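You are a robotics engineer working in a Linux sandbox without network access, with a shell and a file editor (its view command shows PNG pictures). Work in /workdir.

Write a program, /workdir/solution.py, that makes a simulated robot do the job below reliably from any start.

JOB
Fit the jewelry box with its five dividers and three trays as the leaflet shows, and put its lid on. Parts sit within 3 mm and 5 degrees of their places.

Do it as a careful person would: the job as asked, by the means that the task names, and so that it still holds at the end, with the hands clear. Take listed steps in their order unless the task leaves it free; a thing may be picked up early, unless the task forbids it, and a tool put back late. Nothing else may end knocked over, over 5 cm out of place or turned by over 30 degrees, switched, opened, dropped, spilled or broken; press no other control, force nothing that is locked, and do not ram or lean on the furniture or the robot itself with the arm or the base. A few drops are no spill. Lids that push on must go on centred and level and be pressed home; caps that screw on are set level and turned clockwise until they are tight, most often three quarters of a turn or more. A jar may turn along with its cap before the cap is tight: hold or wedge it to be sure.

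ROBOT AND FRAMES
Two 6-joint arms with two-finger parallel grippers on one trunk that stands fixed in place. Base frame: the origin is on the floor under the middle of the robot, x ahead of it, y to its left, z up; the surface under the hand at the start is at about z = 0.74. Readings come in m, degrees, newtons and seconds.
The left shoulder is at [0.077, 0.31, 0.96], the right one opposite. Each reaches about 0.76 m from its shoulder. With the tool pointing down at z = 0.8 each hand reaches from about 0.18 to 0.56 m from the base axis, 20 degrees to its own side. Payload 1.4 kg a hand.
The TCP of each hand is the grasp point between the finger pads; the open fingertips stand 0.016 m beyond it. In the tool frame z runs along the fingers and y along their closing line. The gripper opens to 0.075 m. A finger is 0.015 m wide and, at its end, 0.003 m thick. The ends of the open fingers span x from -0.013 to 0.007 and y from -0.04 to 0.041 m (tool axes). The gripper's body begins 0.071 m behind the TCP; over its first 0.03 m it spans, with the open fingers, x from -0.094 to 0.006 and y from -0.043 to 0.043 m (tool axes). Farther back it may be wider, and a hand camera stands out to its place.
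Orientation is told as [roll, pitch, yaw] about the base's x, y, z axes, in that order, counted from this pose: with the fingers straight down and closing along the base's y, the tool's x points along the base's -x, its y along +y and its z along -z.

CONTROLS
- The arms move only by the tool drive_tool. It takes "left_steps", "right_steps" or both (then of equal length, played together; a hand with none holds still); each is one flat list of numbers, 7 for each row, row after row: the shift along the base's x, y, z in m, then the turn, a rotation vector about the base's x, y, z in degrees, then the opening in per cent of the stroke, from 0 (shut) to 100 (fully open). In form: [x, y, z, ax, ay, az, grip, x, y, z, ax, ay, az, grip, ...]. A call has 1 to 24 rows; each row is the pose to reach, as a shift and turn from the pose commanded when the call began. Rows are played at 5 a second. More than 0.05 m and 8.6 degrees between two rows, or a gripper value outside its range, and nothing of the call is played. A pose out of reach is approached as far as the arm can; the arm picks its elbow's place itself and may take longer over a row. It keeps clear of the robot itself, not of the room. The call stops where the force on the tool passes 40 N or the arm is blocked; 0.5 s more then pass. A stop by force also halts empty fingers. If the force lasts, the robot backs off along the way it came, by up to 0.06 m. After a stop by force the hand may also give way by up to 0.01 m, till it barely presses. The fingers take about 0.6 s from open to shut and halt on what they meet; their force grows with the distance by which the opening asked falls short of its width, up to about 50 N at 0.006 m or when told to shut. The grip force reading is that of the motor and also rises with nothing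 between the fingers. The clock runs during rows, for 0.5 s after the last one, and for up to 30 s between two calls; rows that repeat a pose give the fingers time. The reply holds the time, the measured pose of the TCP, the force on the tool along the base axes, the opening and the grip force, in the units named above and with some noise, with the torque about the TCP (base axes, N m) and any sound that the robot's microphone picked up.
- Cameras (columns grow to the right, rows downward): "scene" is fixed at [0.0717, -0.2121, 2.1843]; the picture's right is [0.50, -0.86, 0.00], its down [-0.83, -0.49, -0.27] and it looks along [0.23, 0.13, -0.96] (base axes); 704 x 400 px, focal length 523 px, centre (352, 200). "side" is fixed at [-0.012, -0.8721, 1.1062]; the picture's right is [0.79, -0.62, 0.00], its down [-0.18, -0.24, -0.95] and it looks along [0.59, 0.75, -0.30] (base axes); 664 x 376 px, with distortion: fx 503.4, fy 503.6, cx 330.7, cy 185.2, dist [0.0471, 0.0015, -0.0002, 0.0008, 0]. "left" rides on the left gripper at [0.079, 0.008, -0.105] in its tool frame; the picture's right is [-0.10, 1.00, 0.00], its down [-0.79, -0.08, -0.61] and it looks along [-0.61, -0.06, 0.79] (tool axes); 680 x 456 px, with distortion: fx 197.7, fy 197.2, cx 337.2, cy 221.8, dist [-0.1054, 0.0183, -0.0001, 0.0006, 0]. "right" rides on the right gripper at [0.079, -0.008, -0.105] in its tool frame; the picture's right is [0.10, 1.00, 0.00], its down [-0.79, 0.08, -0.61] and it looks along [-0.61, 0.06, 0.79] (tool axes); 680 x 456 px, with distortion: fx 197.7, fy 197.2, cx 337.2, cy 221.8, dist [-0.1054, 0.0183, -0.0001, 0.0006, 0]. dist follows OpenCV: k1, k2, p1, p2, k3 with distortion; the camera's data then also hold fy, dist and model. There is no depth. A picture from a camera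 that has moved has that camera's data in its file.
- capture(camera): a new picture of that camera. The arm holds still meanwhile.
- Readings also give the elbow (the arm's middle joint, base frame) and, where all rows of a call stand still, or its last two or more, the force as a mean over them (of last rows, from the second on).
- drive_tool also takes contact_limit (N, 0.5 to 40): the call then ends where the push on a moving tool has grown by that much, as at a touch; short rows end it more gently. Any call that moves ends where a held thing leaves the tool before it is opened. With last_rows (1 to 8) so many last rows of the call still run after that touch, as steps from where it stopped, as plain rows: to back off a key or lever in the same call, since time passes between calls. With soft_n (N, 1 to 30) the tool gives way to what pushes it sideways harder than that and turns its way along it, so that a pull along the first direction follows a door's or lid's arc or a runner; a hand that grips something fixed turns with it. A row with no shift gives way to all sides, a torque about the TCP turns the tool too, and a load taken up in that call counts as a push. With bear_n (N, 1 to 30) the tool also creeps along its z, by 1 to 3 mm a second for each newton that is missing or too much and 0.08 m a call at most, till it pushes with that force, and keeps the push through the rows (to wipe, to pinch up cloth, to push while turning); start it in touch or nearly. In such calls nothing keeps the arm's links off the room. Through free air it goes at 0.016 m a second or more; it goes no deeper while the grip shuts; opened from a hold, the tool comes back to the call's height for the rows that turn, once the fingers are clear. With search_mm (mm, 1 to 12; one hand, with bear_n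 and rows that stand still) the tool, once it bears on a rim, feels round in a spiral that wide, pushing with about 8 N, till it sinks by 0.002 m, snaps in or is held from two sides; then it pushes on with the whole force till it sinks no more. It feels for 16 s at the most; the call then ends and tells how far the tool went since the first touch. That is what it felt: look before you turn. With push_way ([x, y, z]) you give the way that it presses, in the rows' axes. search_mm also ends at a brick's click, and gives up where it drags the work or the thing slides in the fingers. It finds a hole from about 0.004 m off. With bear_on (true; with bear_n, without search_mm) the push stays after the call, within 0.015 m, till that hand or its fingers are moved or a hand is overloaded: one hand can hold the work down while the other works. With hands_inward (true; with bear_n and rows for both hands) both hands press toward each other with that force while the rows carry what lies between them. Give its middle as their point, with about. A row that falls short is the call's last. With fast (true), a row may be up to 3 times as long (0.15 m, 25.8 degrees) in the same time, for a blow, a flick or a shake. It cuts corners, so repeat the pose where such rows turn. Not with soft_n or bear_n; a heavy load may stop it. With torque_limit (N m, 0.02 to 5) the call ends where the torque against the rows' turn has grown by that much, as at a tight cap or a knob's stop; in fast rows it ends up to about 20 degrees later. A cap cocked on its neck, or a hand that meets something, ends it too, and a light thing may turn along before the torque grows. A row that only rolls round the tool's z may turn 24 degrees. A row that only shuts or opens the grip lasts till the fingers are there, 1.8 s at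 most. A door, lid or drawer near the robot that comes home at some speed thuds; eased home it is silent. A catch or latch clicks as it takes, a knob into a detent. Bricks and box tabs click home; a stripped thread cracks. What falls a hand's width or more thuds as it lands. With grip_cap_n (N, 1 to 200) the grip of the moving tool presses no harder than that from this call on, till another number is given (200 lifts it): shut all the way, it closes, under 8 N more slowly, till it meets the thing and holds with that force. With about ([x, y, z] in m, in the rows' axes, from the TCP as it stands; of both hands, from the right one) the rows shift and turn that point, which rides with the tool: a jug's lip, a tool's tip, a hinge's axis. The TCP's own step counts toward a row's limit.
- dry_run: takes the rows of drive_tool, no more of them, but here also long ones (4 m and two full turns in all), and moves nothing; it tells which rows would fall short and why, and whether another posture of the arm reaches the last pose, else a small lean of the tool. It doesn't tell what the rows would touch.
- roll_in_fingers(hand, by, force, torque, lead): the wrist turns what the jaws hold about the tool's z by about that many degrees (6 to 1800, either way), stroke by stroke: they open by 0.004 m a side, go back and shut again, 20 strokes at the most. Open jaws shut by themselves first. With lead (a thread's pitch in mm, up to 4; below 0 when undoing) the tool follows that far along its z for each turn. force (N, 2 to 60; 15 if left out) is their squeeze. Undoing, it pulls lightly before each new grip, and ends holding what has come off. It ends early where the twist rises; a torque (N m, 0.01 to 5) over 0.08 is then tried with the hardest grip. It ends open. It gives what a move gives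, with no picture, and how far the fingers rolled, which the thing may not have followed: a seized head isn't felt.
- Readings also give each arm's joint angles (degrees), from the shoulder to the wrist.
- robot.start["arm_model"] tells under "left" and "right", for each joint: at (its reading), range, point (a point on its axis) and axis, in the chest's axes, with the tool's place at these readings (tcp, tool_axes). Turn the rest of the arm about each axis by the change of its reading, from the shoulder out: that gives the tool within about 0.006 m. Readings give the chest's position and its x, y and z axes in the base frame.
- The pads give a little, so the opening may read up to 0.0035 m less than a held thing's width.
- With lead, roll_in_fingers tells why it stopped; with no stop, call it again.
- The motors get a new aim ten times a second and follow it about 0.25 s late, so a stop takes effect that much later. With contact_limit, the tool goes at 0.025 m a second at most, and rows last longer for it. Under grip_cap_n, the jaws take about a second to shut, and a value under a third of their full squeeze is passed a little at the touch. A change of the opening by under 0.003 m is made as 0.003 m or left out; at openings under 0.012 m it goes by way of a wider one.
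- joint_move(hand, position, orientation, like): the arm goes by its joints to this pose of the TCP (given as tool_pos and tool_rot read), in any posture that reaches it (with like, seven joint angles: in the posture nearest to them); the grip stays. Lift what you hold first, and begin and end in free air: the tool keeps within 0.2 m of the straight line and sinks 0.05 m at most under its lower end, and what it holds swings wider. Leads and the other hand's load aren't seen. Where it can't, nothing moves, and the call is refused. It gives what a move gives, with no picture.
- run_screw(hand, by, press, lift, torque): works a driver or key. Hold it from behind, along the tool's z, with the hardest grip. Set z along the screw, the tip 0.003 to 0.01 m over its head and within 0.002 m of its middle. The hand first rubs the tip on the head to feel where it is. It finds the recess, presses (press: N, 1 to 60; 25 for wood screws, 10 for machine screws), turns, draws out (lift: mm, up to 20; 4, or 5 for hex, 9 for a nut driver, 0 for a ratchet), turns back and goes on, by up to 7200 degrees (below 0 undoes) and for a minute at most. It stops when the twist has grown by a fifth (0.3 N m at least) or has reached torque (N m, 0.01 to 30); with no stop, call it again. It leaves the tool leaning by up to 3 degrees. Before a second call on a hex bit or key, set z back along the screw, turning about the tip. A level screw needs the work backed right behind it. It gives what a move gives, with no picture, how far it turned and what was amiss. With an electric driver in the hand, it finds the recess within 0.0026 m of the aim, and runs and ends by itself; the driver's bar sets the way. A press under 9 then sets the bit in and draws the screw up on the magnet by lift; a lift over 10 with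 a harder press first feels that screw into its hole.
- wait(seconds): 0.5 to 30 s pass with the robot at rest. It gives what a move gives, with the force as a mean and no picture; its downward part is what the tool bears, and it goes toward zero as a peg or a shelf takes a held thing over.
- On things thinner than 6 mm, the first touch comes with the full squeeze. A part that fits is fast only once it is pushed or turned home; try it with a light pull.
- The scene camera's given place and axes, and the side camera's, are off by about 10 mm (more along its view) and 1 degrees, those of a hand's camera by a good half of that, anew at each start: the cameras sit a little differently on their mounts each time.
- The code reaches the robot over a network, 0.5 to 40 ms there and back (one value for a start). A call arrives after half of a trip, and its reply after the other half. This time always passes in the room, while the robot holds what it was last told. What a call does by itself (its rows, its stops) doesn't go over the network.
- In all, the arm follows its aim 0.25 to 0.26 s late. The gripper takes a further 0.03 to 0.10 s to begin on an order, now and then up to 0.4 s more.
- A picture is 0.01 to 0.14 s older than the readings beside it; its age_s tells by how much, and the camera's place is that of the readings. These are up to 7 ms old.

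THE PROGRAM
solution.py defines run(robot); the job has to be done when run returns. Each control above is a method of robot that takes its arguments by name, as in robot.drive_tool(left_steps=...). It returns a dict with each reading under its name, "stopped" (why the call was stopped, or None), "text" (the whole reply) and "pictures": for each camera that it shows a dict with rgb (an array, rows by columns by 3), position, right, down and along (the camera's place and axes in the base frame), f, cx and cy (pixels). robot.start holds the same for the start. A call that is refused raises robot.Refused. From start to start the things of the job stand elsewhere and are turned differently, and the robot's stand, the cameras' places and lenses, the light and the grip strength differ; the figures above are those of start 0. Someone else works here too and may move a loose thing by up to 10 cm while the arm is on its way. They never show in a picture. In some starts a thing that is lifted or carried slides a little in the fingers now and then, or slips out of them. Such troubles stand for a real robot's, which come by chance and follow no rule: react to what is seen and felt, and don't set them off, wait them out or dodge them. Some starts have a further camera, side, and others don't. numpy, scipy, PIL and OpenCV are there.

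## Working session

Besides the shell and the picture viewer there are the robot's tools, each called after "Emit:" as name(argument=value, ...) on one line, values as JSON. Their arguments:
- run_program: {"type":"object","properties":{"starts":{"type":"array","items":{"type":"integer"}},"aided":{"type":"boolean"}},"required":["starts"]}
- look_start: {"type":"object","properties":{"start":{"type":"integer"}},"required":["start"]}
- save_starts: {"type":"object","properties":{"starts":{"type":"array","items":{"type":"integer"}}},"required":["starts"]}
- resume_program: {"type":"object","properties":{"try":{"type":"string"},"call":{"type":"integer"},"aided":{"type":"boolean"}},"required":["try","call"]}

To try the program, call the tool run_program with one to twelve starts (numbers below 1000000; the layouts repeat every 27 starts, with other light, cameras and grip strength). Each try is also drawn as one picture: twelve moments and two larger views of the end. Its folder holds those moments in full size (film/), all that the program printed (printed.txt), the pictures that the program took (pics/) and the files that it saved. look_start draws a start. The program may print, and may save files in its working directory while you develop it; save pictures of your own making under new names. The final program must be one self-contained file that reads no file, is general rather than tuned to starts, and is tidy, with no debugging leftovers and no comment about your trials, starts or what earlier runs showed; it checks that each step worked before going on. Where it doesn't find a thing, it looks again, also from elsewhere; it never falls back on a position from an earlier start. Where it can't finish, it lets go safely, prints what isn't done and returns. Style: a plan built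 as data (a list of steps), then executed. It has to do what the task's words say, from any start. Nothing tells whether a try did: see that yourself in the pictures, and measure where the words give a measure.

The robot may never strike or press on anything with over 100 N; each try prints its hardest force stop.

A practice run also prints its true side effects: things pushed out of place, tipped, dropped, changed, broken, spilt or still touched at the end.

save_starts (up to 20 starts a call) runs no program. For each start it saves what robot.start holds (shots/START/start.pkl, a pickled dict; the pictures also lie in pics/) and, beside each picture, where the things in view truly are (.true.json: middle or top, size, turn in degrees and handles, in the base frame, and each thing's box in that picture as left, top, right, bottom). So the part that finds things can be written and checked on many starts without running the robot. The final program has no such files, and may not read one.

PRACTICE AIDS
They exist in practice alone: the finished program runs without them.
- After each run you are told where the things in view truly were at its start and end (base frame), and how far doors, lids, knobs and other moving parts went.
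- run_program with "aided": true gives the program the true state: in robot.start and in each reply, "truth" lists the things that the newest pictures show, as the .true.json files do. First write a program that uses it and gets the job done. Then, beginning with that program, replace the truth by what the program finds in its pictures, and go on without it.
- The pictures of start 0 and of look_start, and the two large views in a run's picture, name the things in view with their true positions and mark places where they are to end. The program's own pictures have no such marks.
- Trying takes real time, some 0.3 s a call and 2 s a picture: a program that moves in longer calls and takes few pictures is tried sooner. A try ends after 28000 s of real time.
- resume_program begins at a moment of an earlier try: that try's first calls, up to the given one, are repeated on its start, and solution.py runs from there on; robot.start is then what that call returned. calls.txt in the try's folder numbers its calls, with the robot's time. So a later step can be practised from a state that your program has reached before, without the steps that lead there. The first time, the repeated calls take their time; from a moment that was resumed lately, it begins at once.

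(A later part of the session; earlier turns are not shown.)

```bash
cd /workdir; cat src/g_cell.py; cat src/f_arm.py; cat src/e_things.py
```

```text
# ---------------------------------------------------------------- seeing and planning

FINGERTIPS = shift(z=10 * MM)
SLIDE = spread(2, 0.2, 2, 0.2, 2, 0.2)     # how a thing may slide between the pads, about the fingertips
HALF_TURNS = (np.eye(4), turn("z", 180))


def park_pose(hand):
    return flat(0.24, 0.5 * SIDE[hand], 0.97, 20 * SIDE[hand]) @ turn("y", -10) @ DOWN


def hover_height(kind):
    return (kind.ledges[0] + 25) * MM


class Cell:
    """The robot and what it knows of the table."""

    def __init__(self, robot):
        self.robot, self.belief = robot, Belief()
        self.arms = [Arm(robot, hand, self.belief) for hand in SIDE]
        self.things = [Thing(KINDS[name]) for name, count in COUNTS.items() for _ in range(count)]
        self.box, self.box_site = self.things[0], None
        self.failures = 0   # of the present step
        self.scene = Frame(camera_pose(robot.start["pictures"]["scene"]))
        self.belief.reset(self.scene, spread(10, 10, 20, 1.2, 1.2, 1.2))

    def whims(self):
        """Extra costs that make each new attempt at a step choose other grasps and viewpoints."""
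        random = np.random.default_rng(self.failures)
        while True:
            yield max(self.failures - 1, 0) * random.random()

    def other(self, arm):
        return self.arms[arm is self.arms[0]]

    def free_arms(self):
        return [arm for arm in self.arms if arm.held is None]

    def holder(self, thing):
        return next((arm for arm in self.arms if arm.held is thing), None)

    def of_kind(self, *names):
        return [thing for thing in self.things if thing.kind.name in names]

    def loose(self, *names):
        return [thing for thing in self.of_kind(*names or KINDS) if thing.located and thing.parent is None]

    def bodies(self, but=None):
        return [(thing.shape, thing.T) for thing in self.things if thing.located and thing is not but]

    # -- close looks

    def picture(self, camera):
        return self.robot.capture(camera=camera)["pictures"][camera]

    def calibrate(self, arm):
        picture = self.robot.start["pictures"][arm.hand]
        told = inv(arm.reading(self.robot.start)) @ camera_pose(picture)
        for attempt in range(4):
            arm.camera.local, agreement = camera_mount(picture, told, arm.width)
            arm.view = self.hand_view(arm, picture)
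            arm.white = table_colour(arm.view)
            if agreement > 0.6:
                return
            self.travel(arm, flat(0.28, 0.25 * SIDE[arm.hand], 0.88, -20 * attempt * SIDE[arm.hand]) @ DOWN)
            picture = self.picture(arm.hand)
        raise Trouble(f"the {arm.hand} camera does not show its fingers")

    def hand_view(self, arm, picture):
        view = View(picture, arm.camera)
        view.cover(gripper_shape(arm.width, with_camera=False), inv(arm.camera.local))
        return view

    def shoot(self, *arms):
        """Take pictures with hands' cameras, after reading where the arms have crept to."""
        reply = self.robot.wait(seconds=0.5)
        for arm, picture in [(arm, self.picture(arm.hand)) for arm in arms]:
            arm.follow(arm.reading(reply))
            arm.view = self.hand_view(arm, picture)

    def edges(self, arm, thing, M=None):
        """The edges of a thing that a hand's camera should see, at the believed pose or at M in its frame."""
        other = self.other(arm)
        bodies = self.bodies() + [(gripper_shape(other.width), other.tool.T)]
        return visible_edges(arm.view, arm.camera.T if M is None else thing.T @ inv(M), thing.shape, thing.T, bodies)

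    def search(self, arm, thing):
        """The best fit of a thing in a hand's view within the doubt of its pose; None if too little would show."""
        expected, doubt = inv(arm.camera.T) @ thing.T, self.belief.doubt(thing, arm.camera)
        fits = []
        for around in (False, True, False, True):
            M = fits[-1].M if around else expected
            edges = self.edges(arm, thing, M)
            if len(edges.points) < 24:
                break
            fits.append(fit_edges(arm.view, edges, expected, doubt, M if around else None))
            if fits[-1].agreement > 0.75 and (around or np.linalg.norm(fits[-1].M[:3, 3] - M[:3, 3]) < 4 * MM):
                break
        return max(fits[1::2] or fits, key=Fit.merit, default=None)

    def unsettle(self, thing):
        """Allow for a thing having slid in the fingers, dropped into the box or been pushed along the table."""
        if self.holder(thing):
            self.belief.loosen(thing, 4 * SLIDE, thing.parent.T @ FINGERTIPS)
        else:
            self.belief.loosen(thing, spread(3, 3, 3, 2, 2, 2) if thing.parent else spread(8, 8, *thing.kind.slack, 6))

    def match(self, arm, thing, confirm=False):
        """Learn a thing's pose from a hand's view: True if it is there, False if not, None if too little would show.

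        Where the fit is poor, the search is widened, unless the view is only to confirm a plainer one.
        """
        fit = self.search(arm, thing)
        if fit is None:
            return None
        if fit.agreement < 0.72 or fit.surprise > 20:
            if confirm:
                return None
            before = self.belief.P.copy()
            self.unsettle(thing)
            wider = self.search(arm, thing)
            if wider and wider.agreement > 0.65 and wider.merit() > fit.merit() + 0.12:
                fit = wider
            else:
                self.belief.P = before
        if fit.agreement < 0.58 or fit.surprise > 40:
            return False
        self.belief.learn(thing, arm.camera, fit.M, fit.information * min(fit.agreement / 0.85, 1) ** 4)
        return True

    def look(self, arm, *things):
        """Take a picture with a hand's camera and fit the things in it, in their order."""
        self.shoot(arm)
        return {thing: self.match(arm, thing) for thing in things}

    # -- finding things

    def sight(self, view, thing, T):
        """Take in the match of a thing's pattern at the pose T."""
        kind = thing.kind
        height = T[2, 3] - TABLE - kind.stand * MM
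        yaw = yaw_of(T) if not thing.located else yaw_of(thing.T) + (yaw_of(T) - yaw_of(thing.T) + 90) % 180 - 90
        seen = flat(*T[:2, 3], TABLE + kind.stand * MM, yaw if kind.name != "box" else yaw % 180 - 180)
        miss = between(thing.T, seen)
        if not thing.located or np.linalg.norm(miss[:2]) > 10 * MM or abs(miss[5]) > 6 * DEG:
            self.belief.put(thing, seen, None, spread(100, 100, *kind.slack, 30))
        else:
            self.belief.loosen(thing, spread(3, 3, 0, 0, 0, 2))
        thing.located = True
        ends = np.array([[-0.06, 0, height], [0.06, 0, height]])
        target = view.pixels(apply(inv(view.camera.T) @ seen, ends))
        M = expected = inv(view.camera.T) @ thing.T
        sigma = (6 if kind.name in ("box", "board") or thing.fallen else 2.5) * MM * view.focal[0] / M[2, 3]
        for _ in range(3):
            pixels, motion = view.motion(M, ends)
            M, information = adjust(M, expected, self.belief.doubt(thing, view.camera), motion.reshape(4, 6),
                                    (target - pixels).ravel(), np.full(4, sigma ** -2))
        self.belief.learn(thing, view.camera, M, information)

    def scan(self, view, white, things):
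        """Find loose things by their patterns; gives those that were not found."""
        missing, taken = [], []
        for name in COUNTS:
            wanted = [thing for thing in things if thing.kind.name == name]
            found = spot(view, white, PATTERNS[name], count=len(wanted) + 3) if wanted else []
            if name not in ("long", "short") and any(thing.fallen for thing in wanted):
                found = [T for score, T in found if score > 0.3]
            else:
                found = [T for score, T in found if score > ENOUGH.get(name, 0.55) and self.is_clear(name, T, taken)]
            found = found[:len(wanted)]
            taken += [(name, T) for T in found]
            while found:
                thing, k = min(itertools.product(wanted, range(len(found))), key=lambda pair: (
                    np.linalg.norm(pair[0].T[:2, 3] - found[pair[1]][:2, 3]) if pair[0].located else 1))
                self.sight(view, thing, found.pop(k))
                wanted.remove(thing)
            missing += wanted
        return missing

    def is_clear(self, name, T, taken):
        """Whether a match is not just a part of something else."""
        if name in ("box", "board"):
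            return True
        others = [(KINDS[other].shape, S) for other, S in taken if other == "long" and name == "short"]
        others += [(self.box.shape, self.box.T)] * self.box.located
        return all(gap(shape, S, T[None, :3, 3]) > 8 * MM for shape, S in others)

    def survey(self):
        """Find all loose things from above, and with the hands' cameras those that do not show there."""
        for arm in self.arms:
            self.park(arm)
        view = View(self.picture("scene"), self.scene)
        covered = [self.box] * any(thing.fallen for thing in self.of_kind("lid"))
        wanted = [thing for thing in self.things if thing.parent is None and thing not in covered]
        missing = self.scan(view, table_colour(view), wanted)
        for (x, y), arm in itertools.product(((0.36, 0.3), (0.36, 0.05), (0.3, 0.48)), self.free_arms()):
            if any(thing.kind.name != "board" for thing in missing):
                self.travel(arm, flat(x, y * SIDE[arm.hand], 0.98, 0) @ turn("y", -10) @ DOWN)
                self.look(arm, *(thing for thing in self.loose("box", "lid") if thing not in missing and not thing.fallen))
                missing = self.scan(arm.view, arm.white, missing)
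                self.park(arm)
        for thing in missing:
            thing.located = thing.located and thing.kind.name in ("box", "board")
        for thing in self.loose():
            if thing.fallen:
                self.examine(thing)

    def lies(self, thing):
        """Poses in which a fallen thing may rest on the table or on other things and show as it does from above."""
        eye = self.scene.T[:3, 3]
        for roll, pitch in itertools.product(range(-36, 37, 12), repeat=2):
            T = flat(*thing.T[:3, 3], yaw_of(thing.T)) @ turn("x", roll) @ turn("y", pitch)
            sights = apply(T, thing.shape.points) - eye
            reach = [(TABLE - eye[2]) / sights[:, 2]] + [shape.cast(S, eye, sights)[0] for shape, S in self.bodies(thing)]
            yield pose((np.min(reach) - 1) * (T[:3, 3] - eye)) @ T

    def examine(self, thing):
        """Find out from close by how a fallen thing lies."""
        lies = list(self.lies(thing))
        for arm in sorted(self.free_arms(), key=lambda arm: -SIDE[arm.hand] * thing.T[1, 3]):
            if not self.overlook(arm, thing):
                continue
            thing.located = False
            self.look(arm, self.box)
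            thing.located, fits = True, []
            for T in lies:
                self.belief.put(thing, T, None, spread(6, 6, 5, 4.5, 4.5, 4))
                fits.append(self.search(arm, thing))
            best = max(filter(None, fits), key=Fit.merit, default=None)
            if best and best.agreement > 0.62:
                self.belief.put(thing, arm.camera.T @ best.M, None, spread(4, 4, 4, 2, 2, 2))
                if self.match(arm, thing):
                    thing.fallen = False
                    return
        thing.located = False

    # -- ways through the air

    def clear_height(self):
        """How high hands and what they hold travel."""
        tops = [thing.top() for thing in self.things if (thing.located or thing.fallen) and not self.holder(thing)]
        return max(tops + [TABLE + BOX_RIM * MM]) + 0.023

    def clearance(self, arm, aims):
        other = self.other(arm)
        balls = other.balls(other.tool.T)
        return min(ball_gap(arm_balls(arm.hand, P), balls) for P in aims)

    def travel(self, arm, T):
        """Go to T over everything; the other arm makes way."""
        if arm.margin(T) < -15:
            raise Trouble(f"the {arm.hand} arm does not reach so far")
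        self.rise(arm)
        aims = arm.sweep(T, self.clear_height())
        if self.clearance(arm, aims) < ARMS_APART - 0.005:
            self.park(self.other(arm))
        arm.play(aims)

    def overlook(self, arm, thing):
        """Point a hand at a thing from well above it; False if it is too far for that."""
        out = arm.outward(thing.T)
        for pitch in range(0, 56, 5):
            P = flat(*thing.T[:2, 3], TABLE + 0.03, np.arctan2(out[1], out[0]) / DEG) @ turn("y", -pitch) @ DOWN
            P = P @ shift(z=0.15 / P[2, 2])
            if arm.margin(P) > 3:
                self.travel(arm, P)
                return True
        return False

    def rise(self, arm, way=UP):
        """Raise the hand and what it holds to the clear height, drawing it in where the reach asks for that."""
        up = self.clear_height() - arm.lowest(arm.tool.T)
        if up > 8 * MM:
            lift = way / way[2] * up
            options = [lift - arm.outward(arm.tool.T) * back for back in np.arange(0, 0.12, 0.005)]
            lift = next((option for option in options if arm.margin(pose(option) @ arm.tool.T) > 2), lift)
            arm.draw(lift - UP * arm.lag()[2], 0.02)

    def park(self, arm):
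        if np.linalg.norm(arm.tool.T[:3, 3] - park_pose(arm.hand)[:3, 3]) > 0.05:
            self.rise(arm)
            arm.play(arm.sweep(park_pose(arm.hand), self.clear_height()))

    # -- grasps

    def room(self, T, width, but):
        """The least distance of a gripper at T from the table and from all things but one."""
        points = apply(T, gripper_points(round(width, 3)))
        gaps = [-shape.depth(apply(inv(S), points)).max() for shape, S in self.bodies(but)
                if np.linalg.norm(S[:2, 3] - T[:2, 3]) < 0.35]
        return min(gaps + [points[:, 2].min() - TABLE])

    def strain(self, arm, poses):
        """The cost of working at poses near the end of an arm's reach."""
        margin = arm.margin(*poses)
        return np.inf if margin < 2 else max(0, 9 - margin) ** 2 / 12

    def holds(self, kind):
        """The ways to hold a kind of thing: (tool pose in its frame, width, cost)."""
        for (x, y, z, yaw, width, cost), flip, pitch in itertools.product(kind.grips, (0, 180), range(0, 51, 5)):
            yield grip_pose(x, y, z, yaw + flip, pitch), width * MM, cost + ((pitch - kind.pitch) / 15) ** 2

    def grasps(self, thing, T):
        """The grasps that reach a thing at the pose T, cheapest first."""
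        found = []
        choices = itertools.product(self.free_arms(), self.holds(thing.kind))
        for (arm, (tool, width, cost)), whim in zip(choices, self.whims()):
            options, cost = [], cost + 2 * whim
            for roll in ROLLS.get(thing.kind.name, (0, -4, 4, -8, 8)):
                grasp = Grasp(arm, tool, width, roll, cost + (roll / 6) ** 2)
                P = grasp.taking(T)
                grasp.cost += self.strain(arm, [P, P @ shift(z=-0.06)])
                options.append(grasp)
                if grasp.cost <= cost:
                    break
            found.append(min(options, key=lambda option: option.cost))
        return sorted((grasp for grasp in found if grasp.cost < np.inf), key=lambda grasp: grasp.cost)

    def can_take(self, thing, T, grasp):
        return all(self.room(grasp.taking(T) @ shift(z=-back), grasp.opening(16), thing) > 1.5 * MM for back in (0, 0.03))

    def putting(self, arm, P, rise):
        """The cost of coming down by `rise` to the tool pose P, with some reach to spare."""
        return self.strain(arm, [P, pose(rise * UP + 0.012 * arm.outward(P)) @ P])

    def transfer(self, thing, T, goal):
        """The best grasp by which a thing at T can be put into the box at a goal, or None."""
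        best = None
        for grasp in self.grasps(thing, T):
            for P in (goal @ half @ grasp.tool for half in HALF_TURNS):
                cost = grasp.cost + self.putting(grasp.arm, P, hover_height(thing.kind))
                if (cost < (best.cost if best else np.inf) and self.can_take(thing, T, grasp)
                        and self.room(P, grasp.opening(8), thing) > 0):
                    best = replace(grasp, cost=cost)
        return best

    def way_round(self, arm, place):
        """A place in the box, turned so that the arm can put what it holds there; None if it cannot."""
        thing, options = arm.held, []
        for turned in (place @ half for half in HALF_TURNS):
            P = self.box.T @ turned @ inv(thing.local)
            margin = arm.margin(P, shift(z=hover_height(thing.kind)) @ P)
            if margin > 1.5 and self.room(P, arm.grasp.opening(8), thing) > -3 * MM:
                options.append((margin, turned))
        return max(options, key=lambda option: option[0], default=(0, None))[1]


# ---------------------------------------------------------------- the arms

STROKE = 0.075
UP = np.array([0, 0, 1.0])
STEERING = np.array([0.35] * 5 + [0.7])     # the share of a miss that one step makes up; more makes soft joints hunt
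ARMS_APART = 0.055
GRIPPER_BALLS = MM * np.array([(-44, 0, -190, 45), (-44, 0, -130, 50), (-50, 0, -85, 62), (-5, 0, -85, 50),
                               (40, 0, -120, 30), (82, 0, -112, 32), (-15, 0, -40, 42), (-3, 0, 0, 22)])


class Trouble(Exception):
    """A step did not work out."""


def arm_balls(hand, T):
    """Balls (x, y, z, radius) that enclose an arm whose tool is at T."""
    q = joints_for(hand, T)[0]
    shoulder = shift(0.06, 0.3 * SIDE[hand], 0.96) @ turn("z", -SIDE[hand] * q[0]) @ shift(x=0.02) @ turn("y", q[1])
    forearm = shoulder @ shift(z=UPPER_ARM) @ turn("y", q[2])
    centres = apply(forearm, np.linspace([-0.03, 0, 0], FOREARM, 6))
    return np.r_[np.c_[centres, np.full(6, 0.05)], np.c_[apply(T, GRIPPER_BALLS[:, :3]), GRIPPER_BALLS[:, 3]]]


def ball_gap(a, b):
    return (np.linalg.norm(a[:, None, :3] - b[:, :3], axis=2) - a[:, None, 3] - b[:, 3]).min()


def trunk_gap(T):
    """How far a gripper at T keeps ahead of the robot's trunk, or above it."""
    x, _, z = apply(T, GRIPPER_BALLS[:, :3]).T - GRIPPER_BALLS[:, 3]
    return np.maximum(x - 0.15, z - 0.93).min()


def line(A, B, step):
    """Poses on the straight way from A to B."""
    way = between(A, B)
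    count = int(max(np.linalg.norm(way[:3]) / step, np.linalg.norm(way[3:]) / (4 * DEG))) + 1
    return [moved(A, way * k / count) for k in range(1, count + 1)]


class Arm:
    """One arm. Poses are true ones; `read` and `aim` are those of its motors."""

    def __init__(self, robot, hand, belief):
        self.robot, self.hand, self.belief = robot, hand, belief
        self.read = self.aim = self.reading(robot.start)
        self.width = self.opening = robot.start[f"{hand}_gripper_width"]
        self.error = Frame(pose(self.read[:3, 3]))
        self.tool = Frame(pose(R=self.read[:3, :3]), self.error)
        self.camera = Frame(parent=self.tool)
        self.forces = [np.zeros(3)]     # the readings of force since the last glide through free air
        self.held = self.grasp = self.view = self.white = None
        belief.reset(self.error, spread(5, 5, 3, 2.2, 2.2, 3))

    def reading(self, reply):
        R = Rotation.from_euler("xyz", reply[f"{self.hand}_tool_rot"], degrees=True).as_matrix()
        return pose(reply[f"{self.hand}_tool_pos"], R @ DOWN[:3, :3])

    def follow(self, read):
        """Take in a new reading of the pose; its error changes with the way that the arm has gone."""
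        step = between(self.read, read)
        way = np.linalg.norm(step[:3]) / 0.2 + np.linalg.norm(step[3:]) / (80 * DEG)
        self.belief.loosen(self.error, spread(2.8, 2.8, 2, 0.7, 0.7, 0.5) * np.sqrt(min(way, 2.5) + 0.005))
        self.error.local = pose(self.error.local[:3, 3] + step[:3], self.error.local[:3, :3])
        self.read, self.tool.local = read, pose(R=read[:3, :3])

    def as_read(self, T):
        return pose(T[:3, 3] - self.error.local[:3, 3] + self.read[:3, 3], self.error.local[:3, :3].T @ T[:3, :3])

    def margin(self, *poses):
        """How far the worst of some poses is from the limits of reach, in degrees."""
        return min(min(joints_for(self.hand, T)[1], trunk_gap(T) / MM) for T in map(self.as_read, poses))

    def outward(self, T):
        """The level way from the shoulder to a pose."""
        return unit((T[:3, 3] - [0.06, 0.3 * SIDE[self.hand], 0]) * [1, 1, 0])

    def balls(self, T):
        return arm_balls(self.hand, self.as_read(T))

    def lowest(self, T):
        """The height of the lowest point of the gripper and of what it holds, with the tool at T."""
        points = np.array([(0, -self.width / 2, 0.017), (0, self.width / 2, 0.017), (0.1, 0, -0.092)])
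        if self.held:
            points = np.r_[points, apply(self.held.local, self.held.shape.corners)]
        return apply(T, points)[:, 2].min()

    def lag(self):
        return self.aim[:3, 3] - self.read[:3, 3]

    def play(self, aims, **options):
        """Drive through poses of the motors."""
        for first in range(0, len(aims), 24):
            part = aims[first:first + 24]
            rows = [[*between(self.aim, T) / np.repeat([1, DEG], 3), 100 * min(self.opening / STROKE, 1)] for T in part]
            reply = self.robot.drive_tool(**{f"{self.hand}_steps": [float(v) for v in np.ravel(rows)]}, **options)
            self.follow(self.reading(reply))
            self.aim, self.width = part[-1], reply[f"{self.hand}_gripper_width"]
            self.forces.append(np.array(reply[f"{self.hand}_force"]))
            if reply["stopped"] or "out of reach" in reply["text"]:
                self.aim = self.read
                raise Trouble(f"the {self.hand} arm stopped: {reply['stopped'] or 'out of reach'}")

    def set_opening(self, opening, **options):
        self.opening = opening
        self.play([self.aim] * 3, **options)

    def sweep(self, T, floor):
        """Poses of the motors on the way to T by the joints, kept as high as its ends or as a floor."""
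        start, end = (joints_for(self.hand, P)[0] for P in (self.aim, self.as_read(T)))
        fine = [tool_at(self.hand, q) for q in np.linspace(start, end, 12)]
        steps = np.array([between(a, b) for a, b in zip(fine, fine[1:])]).reshape(-1, 2, 3)
        rows = 11 * (np.linalg.norm(steps, axis=2) / [0.04, 0.13]).max()
        times = np.linspace(0, 1, int((1.9 if self.held else 1.35) * rows) + 3)[1:]
        times = times - 0.3 * np.sin(2 * np.pi * times) / (2 * np.pi)
        poses = [tool_at(self.hand, start + t * (end - start)) for t in times]
        floor = min(floor, self.lowest(self.aim), self.lowest(poses[-1]))
        return [within_limits(self.hand, shift(z=max(0, floor - self.lowest(P))) @ P) for P in poses]

    def glide(self, T, step=0.008):
        """Go straight to T through free air."""
        self.play(line(self.aim, self.as_read(T), step))
        del self.forces[:-1]

    def draw(self, way, step):
        """Shift the aim, keeping the corrections that it holds."""
        self.play(line(self.aim, pose(way) @ self.aim, step))

    def carry(self, A, B, step):
        """Move the aim as from pose A to pose B, keeping the corrections that it holds."""
        self.play(line(self.aim, moved(self.aim, between(A, B)), step))

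    def push(self, way):
        """How hard the tool pushes along a way, beyond what it read in free air."""
        return (np.median(self.forces[:5], axis=0) - self.forces[-1]) @ way

    def lower(self, T, way=-UP, step=1.5 * MM, limit=3.0, patience=0):
        """Feed the tool along a way till it is level with T, steering toward T; False if it is held up first.

        Joints that keep moving one way follow small corrections best, so the feed is steady. Once the
        tool pushes with the limit, it only steers, for as many steps as its patience lasts.
        """
        for _ in range(60):
            miss = between(self.tool.T, T)
            ahead, excess = miss[:3] @ way, self.push(way) - limit
            patience -= excess > 0
            if ahead < 0.5 * MM or patience < 0:
                break
            miss[:3] -= ahead * way
            feed = min(step, max(ahead, 1.5 * MM)) if excess <= 0 else -min(excess, 3) * 0.3 * MM
            self.play([moved(self.aim, STEERING * miss + np.r_[feed * way, 0, 0, 0])])
        return ahead < 0.5 * MM

    def wiggle(self, size, turns=2):
        """Let the aim circle round where it is, rocking a little."""
        phases = np.linspace(0, 2 * np.pi * turns, 10 * turns + 1)[1:]
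        sizes = size * np.minimum(1, np.minimum(phases, phases[-1] - phases) / 1.8)
        self.play([moved(self.aim, s * np.array([np.cos(a), np.sin(a), 0, 0, 0, 7 * np.sin(1.5 * a)]))
                   for a, s in zip(phases, sizes)])


# ---------------------------------------------------------------- the things of the job

@dataclass(frozen=True)
class Kind:
    name: str
    shape: Shape
    stand: float    # height of its foot above the table at the start (mm)
    slack: tuple    # doubt of that height (mm) and of its tilt about x and y (degrees)
    grips: tuple = ()   # fingertip point x, y, z (mm), the tool's yaw, the width held (mm), reluctance
    pitch: float = 0    # the forward lean of the tool that suits it best
    ledges: tuple = ()  # heights over its place (mm) at which it can catch on the way in
    leeway: tuple = (5, 5, 3)   # how far off it may seem to sit along its axes (mm); grooves and walls hold it closer


TRAY_GRIPS = ((0, 0, 8, 0, 6, 0), *((0, y, 8, 0, 4, 3) for y in both(56)),
              *((x, y, 8, 90, 4, 3) for x in both(27) for y in both(28)))
BOX_GRIPS = tuple((x, y, z, 90 * (y == 0), 11, reluctance) for x, y in ((0, 64.5), (0, -64.5), (94.5, 0), (-94.5, 0))
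                  for z, reluctance in ((42, 0), (56, 5)))
KINDS = {kind.name: kind for kind in (
    Kind("box", box_shape(), 0, (0.5, 0.15, 0.15), BOX_GRIPS, 10),
    Kind("board", BOARD, 0, (0.5, 0.15, 0.15)),
    Kind("long", divider_shape(183, SHORT_GROOVES, (0, 13.1), (13.1, DIVIDER_HEIGHT)), 9, (0.5, 3, 0.3),
         ((0, 0, 9, 0, 6, 0),), 0, (54,)),
    Kind("short", divider_shape(123, LONG_GROOVES, (14.3, DIVIDER_HEIGHT), (0, 14.3)), 9, (0.5, 3, 0.3),
         ((0, 0, 12, 0, 6, 0),), 0, (54, 28, 14)),
    *(Kind(colour, tray_shape(colour), 5, (4, 4, 6), TRAY_GRIPS, 10, (26, 18), (2.4, 5, 3))
      for colour in ("red", "green", "blue")),
    Kind("lid", lid_shape(), 6, (4, 2.5, 3), ((0, 0, 16, 0, 14, 0), (0, 0, 16, 90, 60, 2)), 15, (5,), (3.5, 3.5, 3.3)),
)}
COUNTS = {"box": 1, "board": 2, "long": 2, "short": 3, "red": 1, "green": 1, "blue": 1, "lid": 1}
ROLLS = dict.fromkeys(("long", "short"), (0, *(side * roll for roll in range(3, 25, 3) for side in (-1, 1))))


class Thing(Frame):
    """Its parent is None while it lies loose, a tool frame while held, and the box once it is put in."""

    def __init__(self, kind):
        super().__init__()
        self.kind, self.shape = kind, kind.shape
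        self.located = self.fallen = False
        self.place = None

    def top(self):
        return TABLE + 0.14 if self.fallen else apply(self.T, self.shape.corners)[:, 2].max()


@dataclass
class Grasp:
    arm: "Arm"
    tool: np.ndarray    # the tool's pose in the thing's frame once it is held
    width: float
    roll: float         # how far the tool leans sideways from that pose while it takes the thing
    cost: float

    def taking(self, T):
        tips = shift(z=10 * MM)
        return T @ self.tool @ tips @ turn("x", self.roll) @ inv(tips)

    def opening(self, extra):
        return min(self.width + extra * MM, STROKE)


def grip_pose(x, y, z, yaw, pitch):
    z += 8 * abs(np.sin(pitch * DEG))
    return flat(x * MM, y * MM, z * MM, yaw) @ turn("y", -pitch) @ DOWN @ shift(3 * MM, 0, -16 * MM)


def footprint(shape, T, step=0.012):
    """Points round the foot of a shape's bounding box."""
    (x0, y0, _), (x1, y1, _) = shape.bounds
    corners = np.array([[x0, y0, 0], [x1, y0, 0], [x1, y1, 0], [x0, y1, 0], [x0, y0, 0]])
    sides = [np.linspace(a, b, int(np.linalg.norm(b - a) / step) + 2) for a, b in zip(corners, corners[1:])]
    return apply(T, np.concatenate(sides + [np.zeros((1, 3))]))


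def gap(shape, T, points):
    """The least level distance of points from a shape's bounding box (negative inside)."""
    return (abs(apply(inv(T), points)[:, :2]) - shape.bounds[1, :2]).max(1).min()
```

```bash
cd /workdir; cat src/a_geometry.py src/b_shapes.py src/d_spot.py
```

```text
"""Fit a jewelry box with its dividers and trays and put its lid on.

The scene camera finds the things roughly. Their edges in the hand cameras then
give their poses, which one Kalman filter keeps together with the errors of both
hands. Lengths are in metres, except in the tables of shapes and grips (mm).
"""
import functools
import itertools
from dataclasses import dataclass, replace

import cv2
import numpy as np
from scipy.spatial.transform import Rotation

MM, DEG = 1e-3, np.pi / 180
TABLE = 0.74
SIDE = {"left": 1, "right": -1}


# ---------------------------------------------------------------- geometry

def rot(vector):
    return Rotation.from_rotvec(vector).as_matrix()


def pose(p=(0, 0, 0), R=np.eye(3)):
    T = np.eye(4)
    T[:3, :3], T[:3, 3] = R, p
    return T


def shift(x=0.0, y=0.0, z=0.0):
    return pose((x, y, z))


def turn(axis, degrees):
    i, j = {"x": (1, 2), "y": (2, 0), "z": (0, 1)}[axis]
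    T = np.eye(4)
    T[i, i] = T[j, j] = np.cos(degrees * DEG)
    T[j, i] = np.sin(degrees * DEG)
    T[i, j] = -T[j, i]
    return T


def flat(x, y, z, yaw):
    return shift(x, y, z) @ turn("z", yaw)


def yaw_of(T):
    return np.arctan2(T[1, 0], T[0, 0]) / DEG


def inv(T):
    return pose(-T[:3, :3].T @ T[:3, 3], T[:3, :3].T)


def apply(T, points):
    return points @ T[:3, :3].T + T[:3, 3]


def as_pose(step):
    return pose(step[:3], rot(step[3:]))


def as_step(T):
    return np.r_[T[:3, 3], Rotation.from_matrix(T[:3, :3]).as_rotvec()]


def between(A, B):
    """Shift and rotation vector from pose A to pose B, in the axes that both are given in."""
    return as_step(pose(B[:3, 3] - A[:3, 3], B[:3, :3] @ A[:3, :3].T))


def moved(T, step):
    return pose(T[:3, 3] + step[:3], rot(step[3:]) @ T[:3, :3])


def carry_over(X):
    """The matrix that turns a small step about the axes of the pose X into one about the axes that X is given in."""
    R = X[:3, :3]
    return np.block([[R, np.cross(X[:3, 3], R.T).T], [0 * R, R]])


def spread(*values):
    """Standard deviations of a pose from three values in mm and three in degrees."""
    return np.array(values) * np.repeat([MM, DEG], 3)


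def unit(vectors):
    return vectors / (np.linalg.norm(vectors, axis=-1, keepdims=True) + 1e-12)


DOWN = turn("y", 180)


# ---------------------------------------------------------------- kinematics

UPPER_ARM, FOREARM, WRIST = 0.264, np.array([-0.06, 0, 0.245]), 0.074
TOOL = np.array([0.044, 0, 0.1663])
JOINT_RANGE = np.array([[-145, -85, 5, -85, 5, -115], [170, 115, 172, 85, 175, 115]])


def joints_for(hand, T):
    """Joint angles for a tool pose, and the margin (degrees) to the nearest limit of reach."""
    side = SIDE[hand]
    wrist = T[:3, 3] - T[:3, :3] @ TOOL - [0.06, 0.3 * side, 0.96]
    azimuth = np.arctan2(wrist[1], wrist[0])
    R = turn("z", -azimuth / DEG)[:3, :3] @ T[:3, :3]
    pitch = np.arctan2(R[0, 2], R[2, 2]) % (2 * np.pi)
    out = np.hypot(*wrist[:2]) - 0.02 - WRIST * np.sin(pitch)
    up = wrist[2] - WRIST * np.cos(pitch)
    fore = np.linalg.norm(FOREARM)
    cosine = (out ** 2 + up ** 2 - UPPER_ARM ** 2 - fore ** 2) / (2 * UPPER_ARM * fore)
    bend = np.arccos(np.clip(cosine, -1, 1))
    shoulder = np.arctan2(out, up) - np.arctan2(fore * np.sin(bend), UPPER_ARM + fore * np.cos(bend))
    elbow = bend + np.arctan2(-FOREARM[0], FOREARM[2])
    q = np.array([-side * azimuth, shoulder, elbow, pitch - shoulder - elbow,
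                  np.pi / 2 + side * np.arcsin(np.clip(R[1, 2], -1, 1)),
                  -side * np.arctan2(R[1, 0], R[1, 1])]) / DEG
    return q, min((q - JOINT_RANGE[0]).min(), (JOINT_RANGE[1] - q).min(), (0.985 - cosine) * 120)


def tool_at(hand, q):
    side = SIDE[hand]
    T = shift(0.06, 0.3 * side, 0.96) @ turn("z", -side * q[0]) @ shift(x=0.02)
    T = T @ turn("y", q[1]) @ shift(z=UPPER_ARM) @ turn("y", q[2]) @ pose(FOREARM)
    T = T @ turn("y", q[3]) @ shift(z=WRIST)
    return T @ turn("x", -side * (q[4] - 90)) @ turn("z", -side * q[5]) @ pose(TOOL)


def within_limits(hand, T):
    """The pose T, or one near it that keeps all joints inside their ranges."""
    return tool_at(hand, joints_for(hand, T)[0].clip(JOINT_RANGE[0] + 0.5, JOINT_RANGE[1] - 0.5))


# ---------------------------------------------------------------- shapes

# Colour of upward and of upright faces against the table: lightness, warmth, greenness (logarithms).
PAINTS = {
    "table": ((0, 0, 0), (0, 0, 0)),
    "board": ((-0.25, -0.55, 0), (-1.0, -0.4, 0)),
    "walnut": ((-1.0, 1.1, -0.25), (-2.2, 1.2, -0.3)),
    "bottom": ((-1.9, 1.1, -0.25), (-2.2, 1.2, -0.3)),
    "maple": ((0.95, 0.3, -0.05), (-0.2, 0.5, -0.05)),
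    "cherry": ((0.0, 1.7, -0.2), (-1.3, 1.9, -0.3)),
    "red": ((-1.5, 2.0, -1.2), (-1.3, 1.9, -0.3)),
    "green": ((-1.3, -0.35, 0.8), (-1.3, 1.9, -0.3)),
    "blue": ((-1.2, -1.9, -0.5), (-1.3, 1.9, -0.3)),
    "robot": ((-2.5, 0, 0), (-2.5, 0, 0)),
}
PAINT = {name: index for index, name in enumerate(PAINTS)}
COLOURS = np.array(list(PAINTS.values()), float)


class Shape:
    """A union of blocks, each given as (x range, y range, z range, paint)."""

    def __init__(self, blocks):
        corners = np.sort([block[:3] for block in blocks], axis=2) * MM
        self.lo, self.hi = corners[..., 0], corners[..., 1]
        self.paint = np.array([PAINT[block[3]] for block in blocks])
        self.bounds = np.array([self.lo.min(0), self.hi.max(0)])
        self.corners = np.array(list(itertools.product(*self.bounds.T)))

    def depth(self, points):
        """How deep each point lies in each block (negative outside)."""
        return np.minimum(points[..., None, :] - self.lo, self.hi - points[..., None, :]).min(-1)

    def outline(self, step):
        """Points on the blocks' edges and the axis along which each edge runs."""
        found = []
        for lo, hi in zip(self.lo, self.hi):
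            for axis in range(3):
                count = max(1, round((hi[axis] - lo[axis]) / step))
                ranges = list(zip(lo, hi))
                ranges[axis] = lo[axis] + (np.arange(count) + 0.5) / count * (hi[axis] - lo[axis])
                found += [(*point, axis) for point in itertools.product(*ranges)]
        found = np.array(found)
        return found[:, :3], found[:, 3].astype(int)

    def with_edges(self, step, radii=0):
        """Keep samples of the edges that can show, where the surface bends; a radius rounds a block's outer ones."""
        points, axes = self.outline(step * MM)
        u, v = np.eye(3)[(axes + 1) % 3], np.eye(3)[(axes + 2) % 3]
        quarters = np.array([a * u + b * v for a in (-1, 1) for b in (-1, 1)])
        filled = (self.depth(points + 1e-5 * quarters) > 0).any(-1)
        outward = -(quarters * filled[..., None]).sum(0) * (filled.sum(0) == 1)[:, None]
        bends = filled.sum(0) % 2 == 1
        self.points, self.along, self.outward = points[bends], np.eye(3)[axes[bends]], outward[bends]
        self.radii = np.broadcast_to(radii, len(self.lo))[self.depth(self.points).argmax(1)] * MM
        return self

    def rounded(self, which, across):
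        """Where edge samples seem to lie for an eye that sees them with the given ways across."""
        parts = self.outward[which] * across
        total, contour = parts.sum(1), abs(parts.sum(1)) > abs(parts).max(1)
        inset = self.radii[which] * np.where(contour, total - np.sign(total), 0.3 * total)
        return self.points[which] - inset[:, None] * across

    def cast(self, T, eye, rays):
        """Range, paint and uprightness of the face that each ray meets first."""
        origin, way = apply(inv(T), eye), (rays @ T[:3, :3])[:, None] + 1e-12
        a, b = (self.lo - origin) / way, (self.hi - origin) / way
        entry = np.minimum(a, b)
        near, far = entry.max(2), np.maximum(a, b).min(2)
        near = np.where((near < far) & (near > 0), near, np.inf)
        each, block = np.arange(len(rays)), near.argmin(1)
        return near[each, block], self.paint[block], abs(T[2, entry[each, block].argmax(1)]) < 0.7


def both(half):
    return -half, half


def spans(half, gaps, width):
    """The stretches from -half to half that the gaps leave."""
    ends = [-half] + [gap + side * width / 2 for gap in gaps for side in (-1, 1)] + [half]
    return list(zip(ends[::2], ends[1::2]))


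SHORT_GROOVES, LONG_GROOVES = (-45, 0, 45), (-20.5, 20.5)
BOX_FLOOR, BOX_RIM, DIVIDER_HEIGHT, TRAY_HEIGHT = 8, 62, 27.6, 18
SLOT = 7.1


def box_shape():
    wall = (BOX_FLOOR, BOX_RIM)
    blocks = [(both(100), both(70), (0, BOX_FLOOR), "bottom")]
    for s in (-1, 1):
        blocks += [((92.1 * s, 100 * s), both(70), wall, "walnut"), (both(92.1), (62.1 * s, 70 * s), wall, "walnut")]
        blocks += [(x, (59.1 * s, 62.1 * s), wall, "walnut") for x in spans(89.1, SHORT_GROOVES, SLOT)]
        blocks += [((89.1 * s, 92.1 * s), y, wall, "walnut") for y in spans(62.1, LONG_GROOVES, SLOT)]
    return Shape(blocks).with_edges(3, 0.4)


def divider_shape(length, slots, back, teeth):
    blocks = [(both(length / 2), both(3), back, "maple")]
    return Shape(blocks + [(x, both(3), teeth, "maple") for x in spans(length / 2, slots, SLOT)]).with_edges(2, 0.4)


def tray_shape(lining):
    wall = (3.3, TRAY_HEIGHT)
    blocks = [(both(29), both(58), (0, 3.3), lining), (both(25), both(3), wall, "cherry")]
    for s in (-1, 1):
        blocks += [((25 * s, 29 * s), both(58), wall, "cherry"), (both(25), (54 * s, 58 * s), wall, "cherry")]
    return Shape(blocks).with_edges(2, 0.6)


def lid_shape():
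    return Shape([(both(88), both(58), (0, 5), "maple"), (both(100), both(70), (5, 12.8), "maple"),
                  (both(30), both(7), (12.9, 34), "walnut")]).with_edges(3, (0, 0.5, 4.6))


BOARD = Shape([(both(140), both(160), (0, 9), "board")])


def gripper_shape(width, with_camera=True):
    """A close hull of the fingers, the gripper's body and its camera, in the tool frame."""
    blocks = [((-95, 8), both(47), (-101, -59), "robot"), ((-80, -8), both(40), (-280, -101), "robot")]
    blocks += [((-8, 102), both(24), (-150, -92), "robot")] * with_camera
    for s in (-1, 1):
        inner = s * width / MM / 2
        for back, thick, z in ((-9, 3.5, (10, 16.5)), (-18, 5.3, (0, 10)), (-30, 7.7, (-13, 0)),
                               (-46, 16, (-33, -13)), (-65, 26, (-59, -33))):
            blocks.append(((back, 6), (inner, inner + s * thick), z, "robot"))
    return Shape(blocks)


@functools.cache
def gripper_points(width):
    return gripper_shape(width).outline(12 * MM)[0]


# A finger's outline as its camera sees it: corners (y from the pad's face) and the way out of the finger.
FINGER_OUTLINE = (
    ([(5.3, 2.2, 15.9), (5.6, 3.3, 11.3), (5.8, 7.5, -13), (6, 15.8, -33), (5.8, 24.3, -53)], (0, 1, 0)),
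    ([(0, 0.2, 14.4), (-6.2, 0.2, 13.7), (-18, 0.2, 0.3), (-32, 1.1, -15.6), (-43, 1.5, -30)], (-1, 0, 1)),
    ([(4.5, 0.2, 15.8), (4.5, 1.2, 15.6)], (0.3, 0, 1)),
)


# ---------------------------------------------------------------- finding things from afar

CELL = 2.5 * MM
WORKSPACE = np.array([[0.17, -0.74], [0.86, 0.74]])

# How surfaces look from above against the table: least and greatest lightness, warmth and greenness.
LOOKS = {
    "dark wood": ((-4, 0.4, -0.6), (-0.4, 1.9, 0.05)),
    "pale wood": ((0.38, -0.15, -0.35), (2.2, 0.9, 0.2)),
    "red wood": ((-1.5, 0.6, -1.2), (0.8, 2.6, 0.5)),
    "red": ((-3, 1.0, -2.5), (-0.4, 3.5, -0.65)),
    "green": ((-3, -1.0, 0.4), (-0.3, 0.6, 2.5)),
    "blue": ((-3, -3.5, -1.6), (-0.3, -1.05, -0.2)),
    "board": ((-1.5, -1.1, -0.2), (0.6, -0.26, 0.22)),
    "table": ((-1.5, -0.22, -0.2), (0.6, 0.2, 0.2)),
    "wood": ((-4, 0.35, -2.5), (1.5, 3.5, 0.5)),
}


def patch(length, width, x=0, y=0):
    return x, y, length, width


# Pattern of each kind of thing: (look, weight, patch, hole in the patch), and the height at which it is drawn.
PATTERNS = {
    "box": (0.035, [("dark wood", 0.5, patch(204, 144), patch(180, 120)), ("wood", 0.5, patch(180, 120), None),
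                    ("dark wood", -0.9, patch(250, 190), patch(208, 148))]),
    "lid": (0.020, [("pale wood", 0.7, patch(196, 136), patch(80, 40)), ("dark wood", 0.3, patch(50, 12), None),
                    ("pale wood", -0.7, patch(230, 170), patch(208, 148)), ("pale wood", -0.3, patch(50, 12), None)]),
    "board": (0.009, [("board", 1, patch(280, 320), patch(230, 270)), ("table", -1, patch(280, 320), patch(230, 270)),
                      ("board", -1, patch(320, 360), patch(282, 322))]),
    **{colour: (0.014, [(colour, 0.4, patch(44, 44, 0, 28), None), (colour, 0.4, patch(44, 44, 0, -28), None),
                        ("red wood", 0.2, patch(60, 118), patch(50, 108)),
                        (colour, -0.8, patch(84, 142), patch(62, 120))])
       for colour in ("red", "green", "blue")},
    **{kind: (0.034, [("pale wood", 1, patch(length, 6), None),
                      ("pale wood", -0.7, patch(length, 44), patch(length, 24)),
                      ("pale wood", -0.6, patch(length + 56, 8), patch(length + 8, 8))])
       for kind, length in (("long", 182), ("short", 122))},
}
ENOUGH = {"board": 0.2, "lid": 0.48, "long": 0.5, "short": 0.62}


def plan_view(view, height, region=WORKSPACE):
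    """The picture's features laid onto a level plane, and where the picture shows that plane."""
    x, y = np.meshgrid(*(np.arange(a, b, CELL) for a, b in region.T), indexing="ij")
    points = apply(inv(view.camera.T), np.dstack([x, y, np.full_like(x, TABLE + height)]))
    pixels = view.pixels(points)
    return sample(view.features, pixels), view.shows(pixels) & (unit(points)[..., 2] > 0.35)


def table_colour(view):
    features, shown = plan_view(view, 0, np.array([[0.2, -0.55], [0.7, 0.55]]))
    return np.median(features[shown], axis=0)


def likeness(features, look):
    low, high = np.array(LOOKS[look], np.float32)
    return (np.minimum(features - low, high - features) / np.float32([0.5, 0.4, 0.25]) + 0.5).clip(0, 1).prod(-1)


def stencil(area, hole, yaw, half):
    x, y = np.mgrid[-half:half + 1, -half:half + 1] * CELL / MM
    cos, sin = np.cos(yaw * DEG), np.sin(yaw * DEG)
    u, v = x * cos + y * sin, y * cos - x * sin

    def inside(cx, cy, length, width):
        return (np.minimum(length / 2 - abs(u - cx), width / 2 - abs(v - cy)) * MM / CELL + 0.5).clip(0, 1)
    mask = inside(*area) * (1 - inside(*hole) if hole else 1)
    return (mask / mask.sum()).astype(np.float32)


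def spot(view, white, pattern, region=WORKSPACE, count=1):
    """The best matches of a pattern in a view: (score, level pose at the pattern's height)."""
    height, parts = pattern
    features, shown = plan_view(view, height, region)
    maps = {look: likeness(features - white, look) * shown.astype(np.float32) for look, *_ in parts}
    half = int(max(np.hypot(area[2], area[3]) for _, _, area, _ in parts) / 2 * MM / CELL) + 1
    yaws = np.arange(0, 180, 4.0)
    scores = np.array([sum(cv2.filter2D(maps[look], -1, sum(weight * stencil(area, hole, yaw, half)
                                                            for name, weight, area, hole in parts if name == look),
                                        borderType=cv2.BORDER_CONSTANT) for look in maps) for yaw in yaws])
    found, best = [], scores.max(0)
    for _ in range(count):
        i, j = np.unravel_index(best.argmax(), best.shape)
        k = scores[:, i, j].argmax()
        a, b, c = scores[[k - 1, k, (k + 1) % len(yaws)], i, j]
        yaw = yaws[k] + 2 * (a - c) / min(a - 2 * b + c, -1e-9)
        found.append((b, flat(*(region[0] + np.array([i, j]) * CELL), TABLE + height, yaw)))
        taken = stencil(patch(2 * parts[0][2][2], 2 * max(parts[0][2][3], 24)), None, yaw, 2 * half)
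        mark = np.zeros_like(best)
        mark[i, j] = 1
        best[cv2.filter2D(mark, -1, taken / taken.max(), borderType=cv2.BORDER_CONSTANT) > 0.5] = -1
    return found
```

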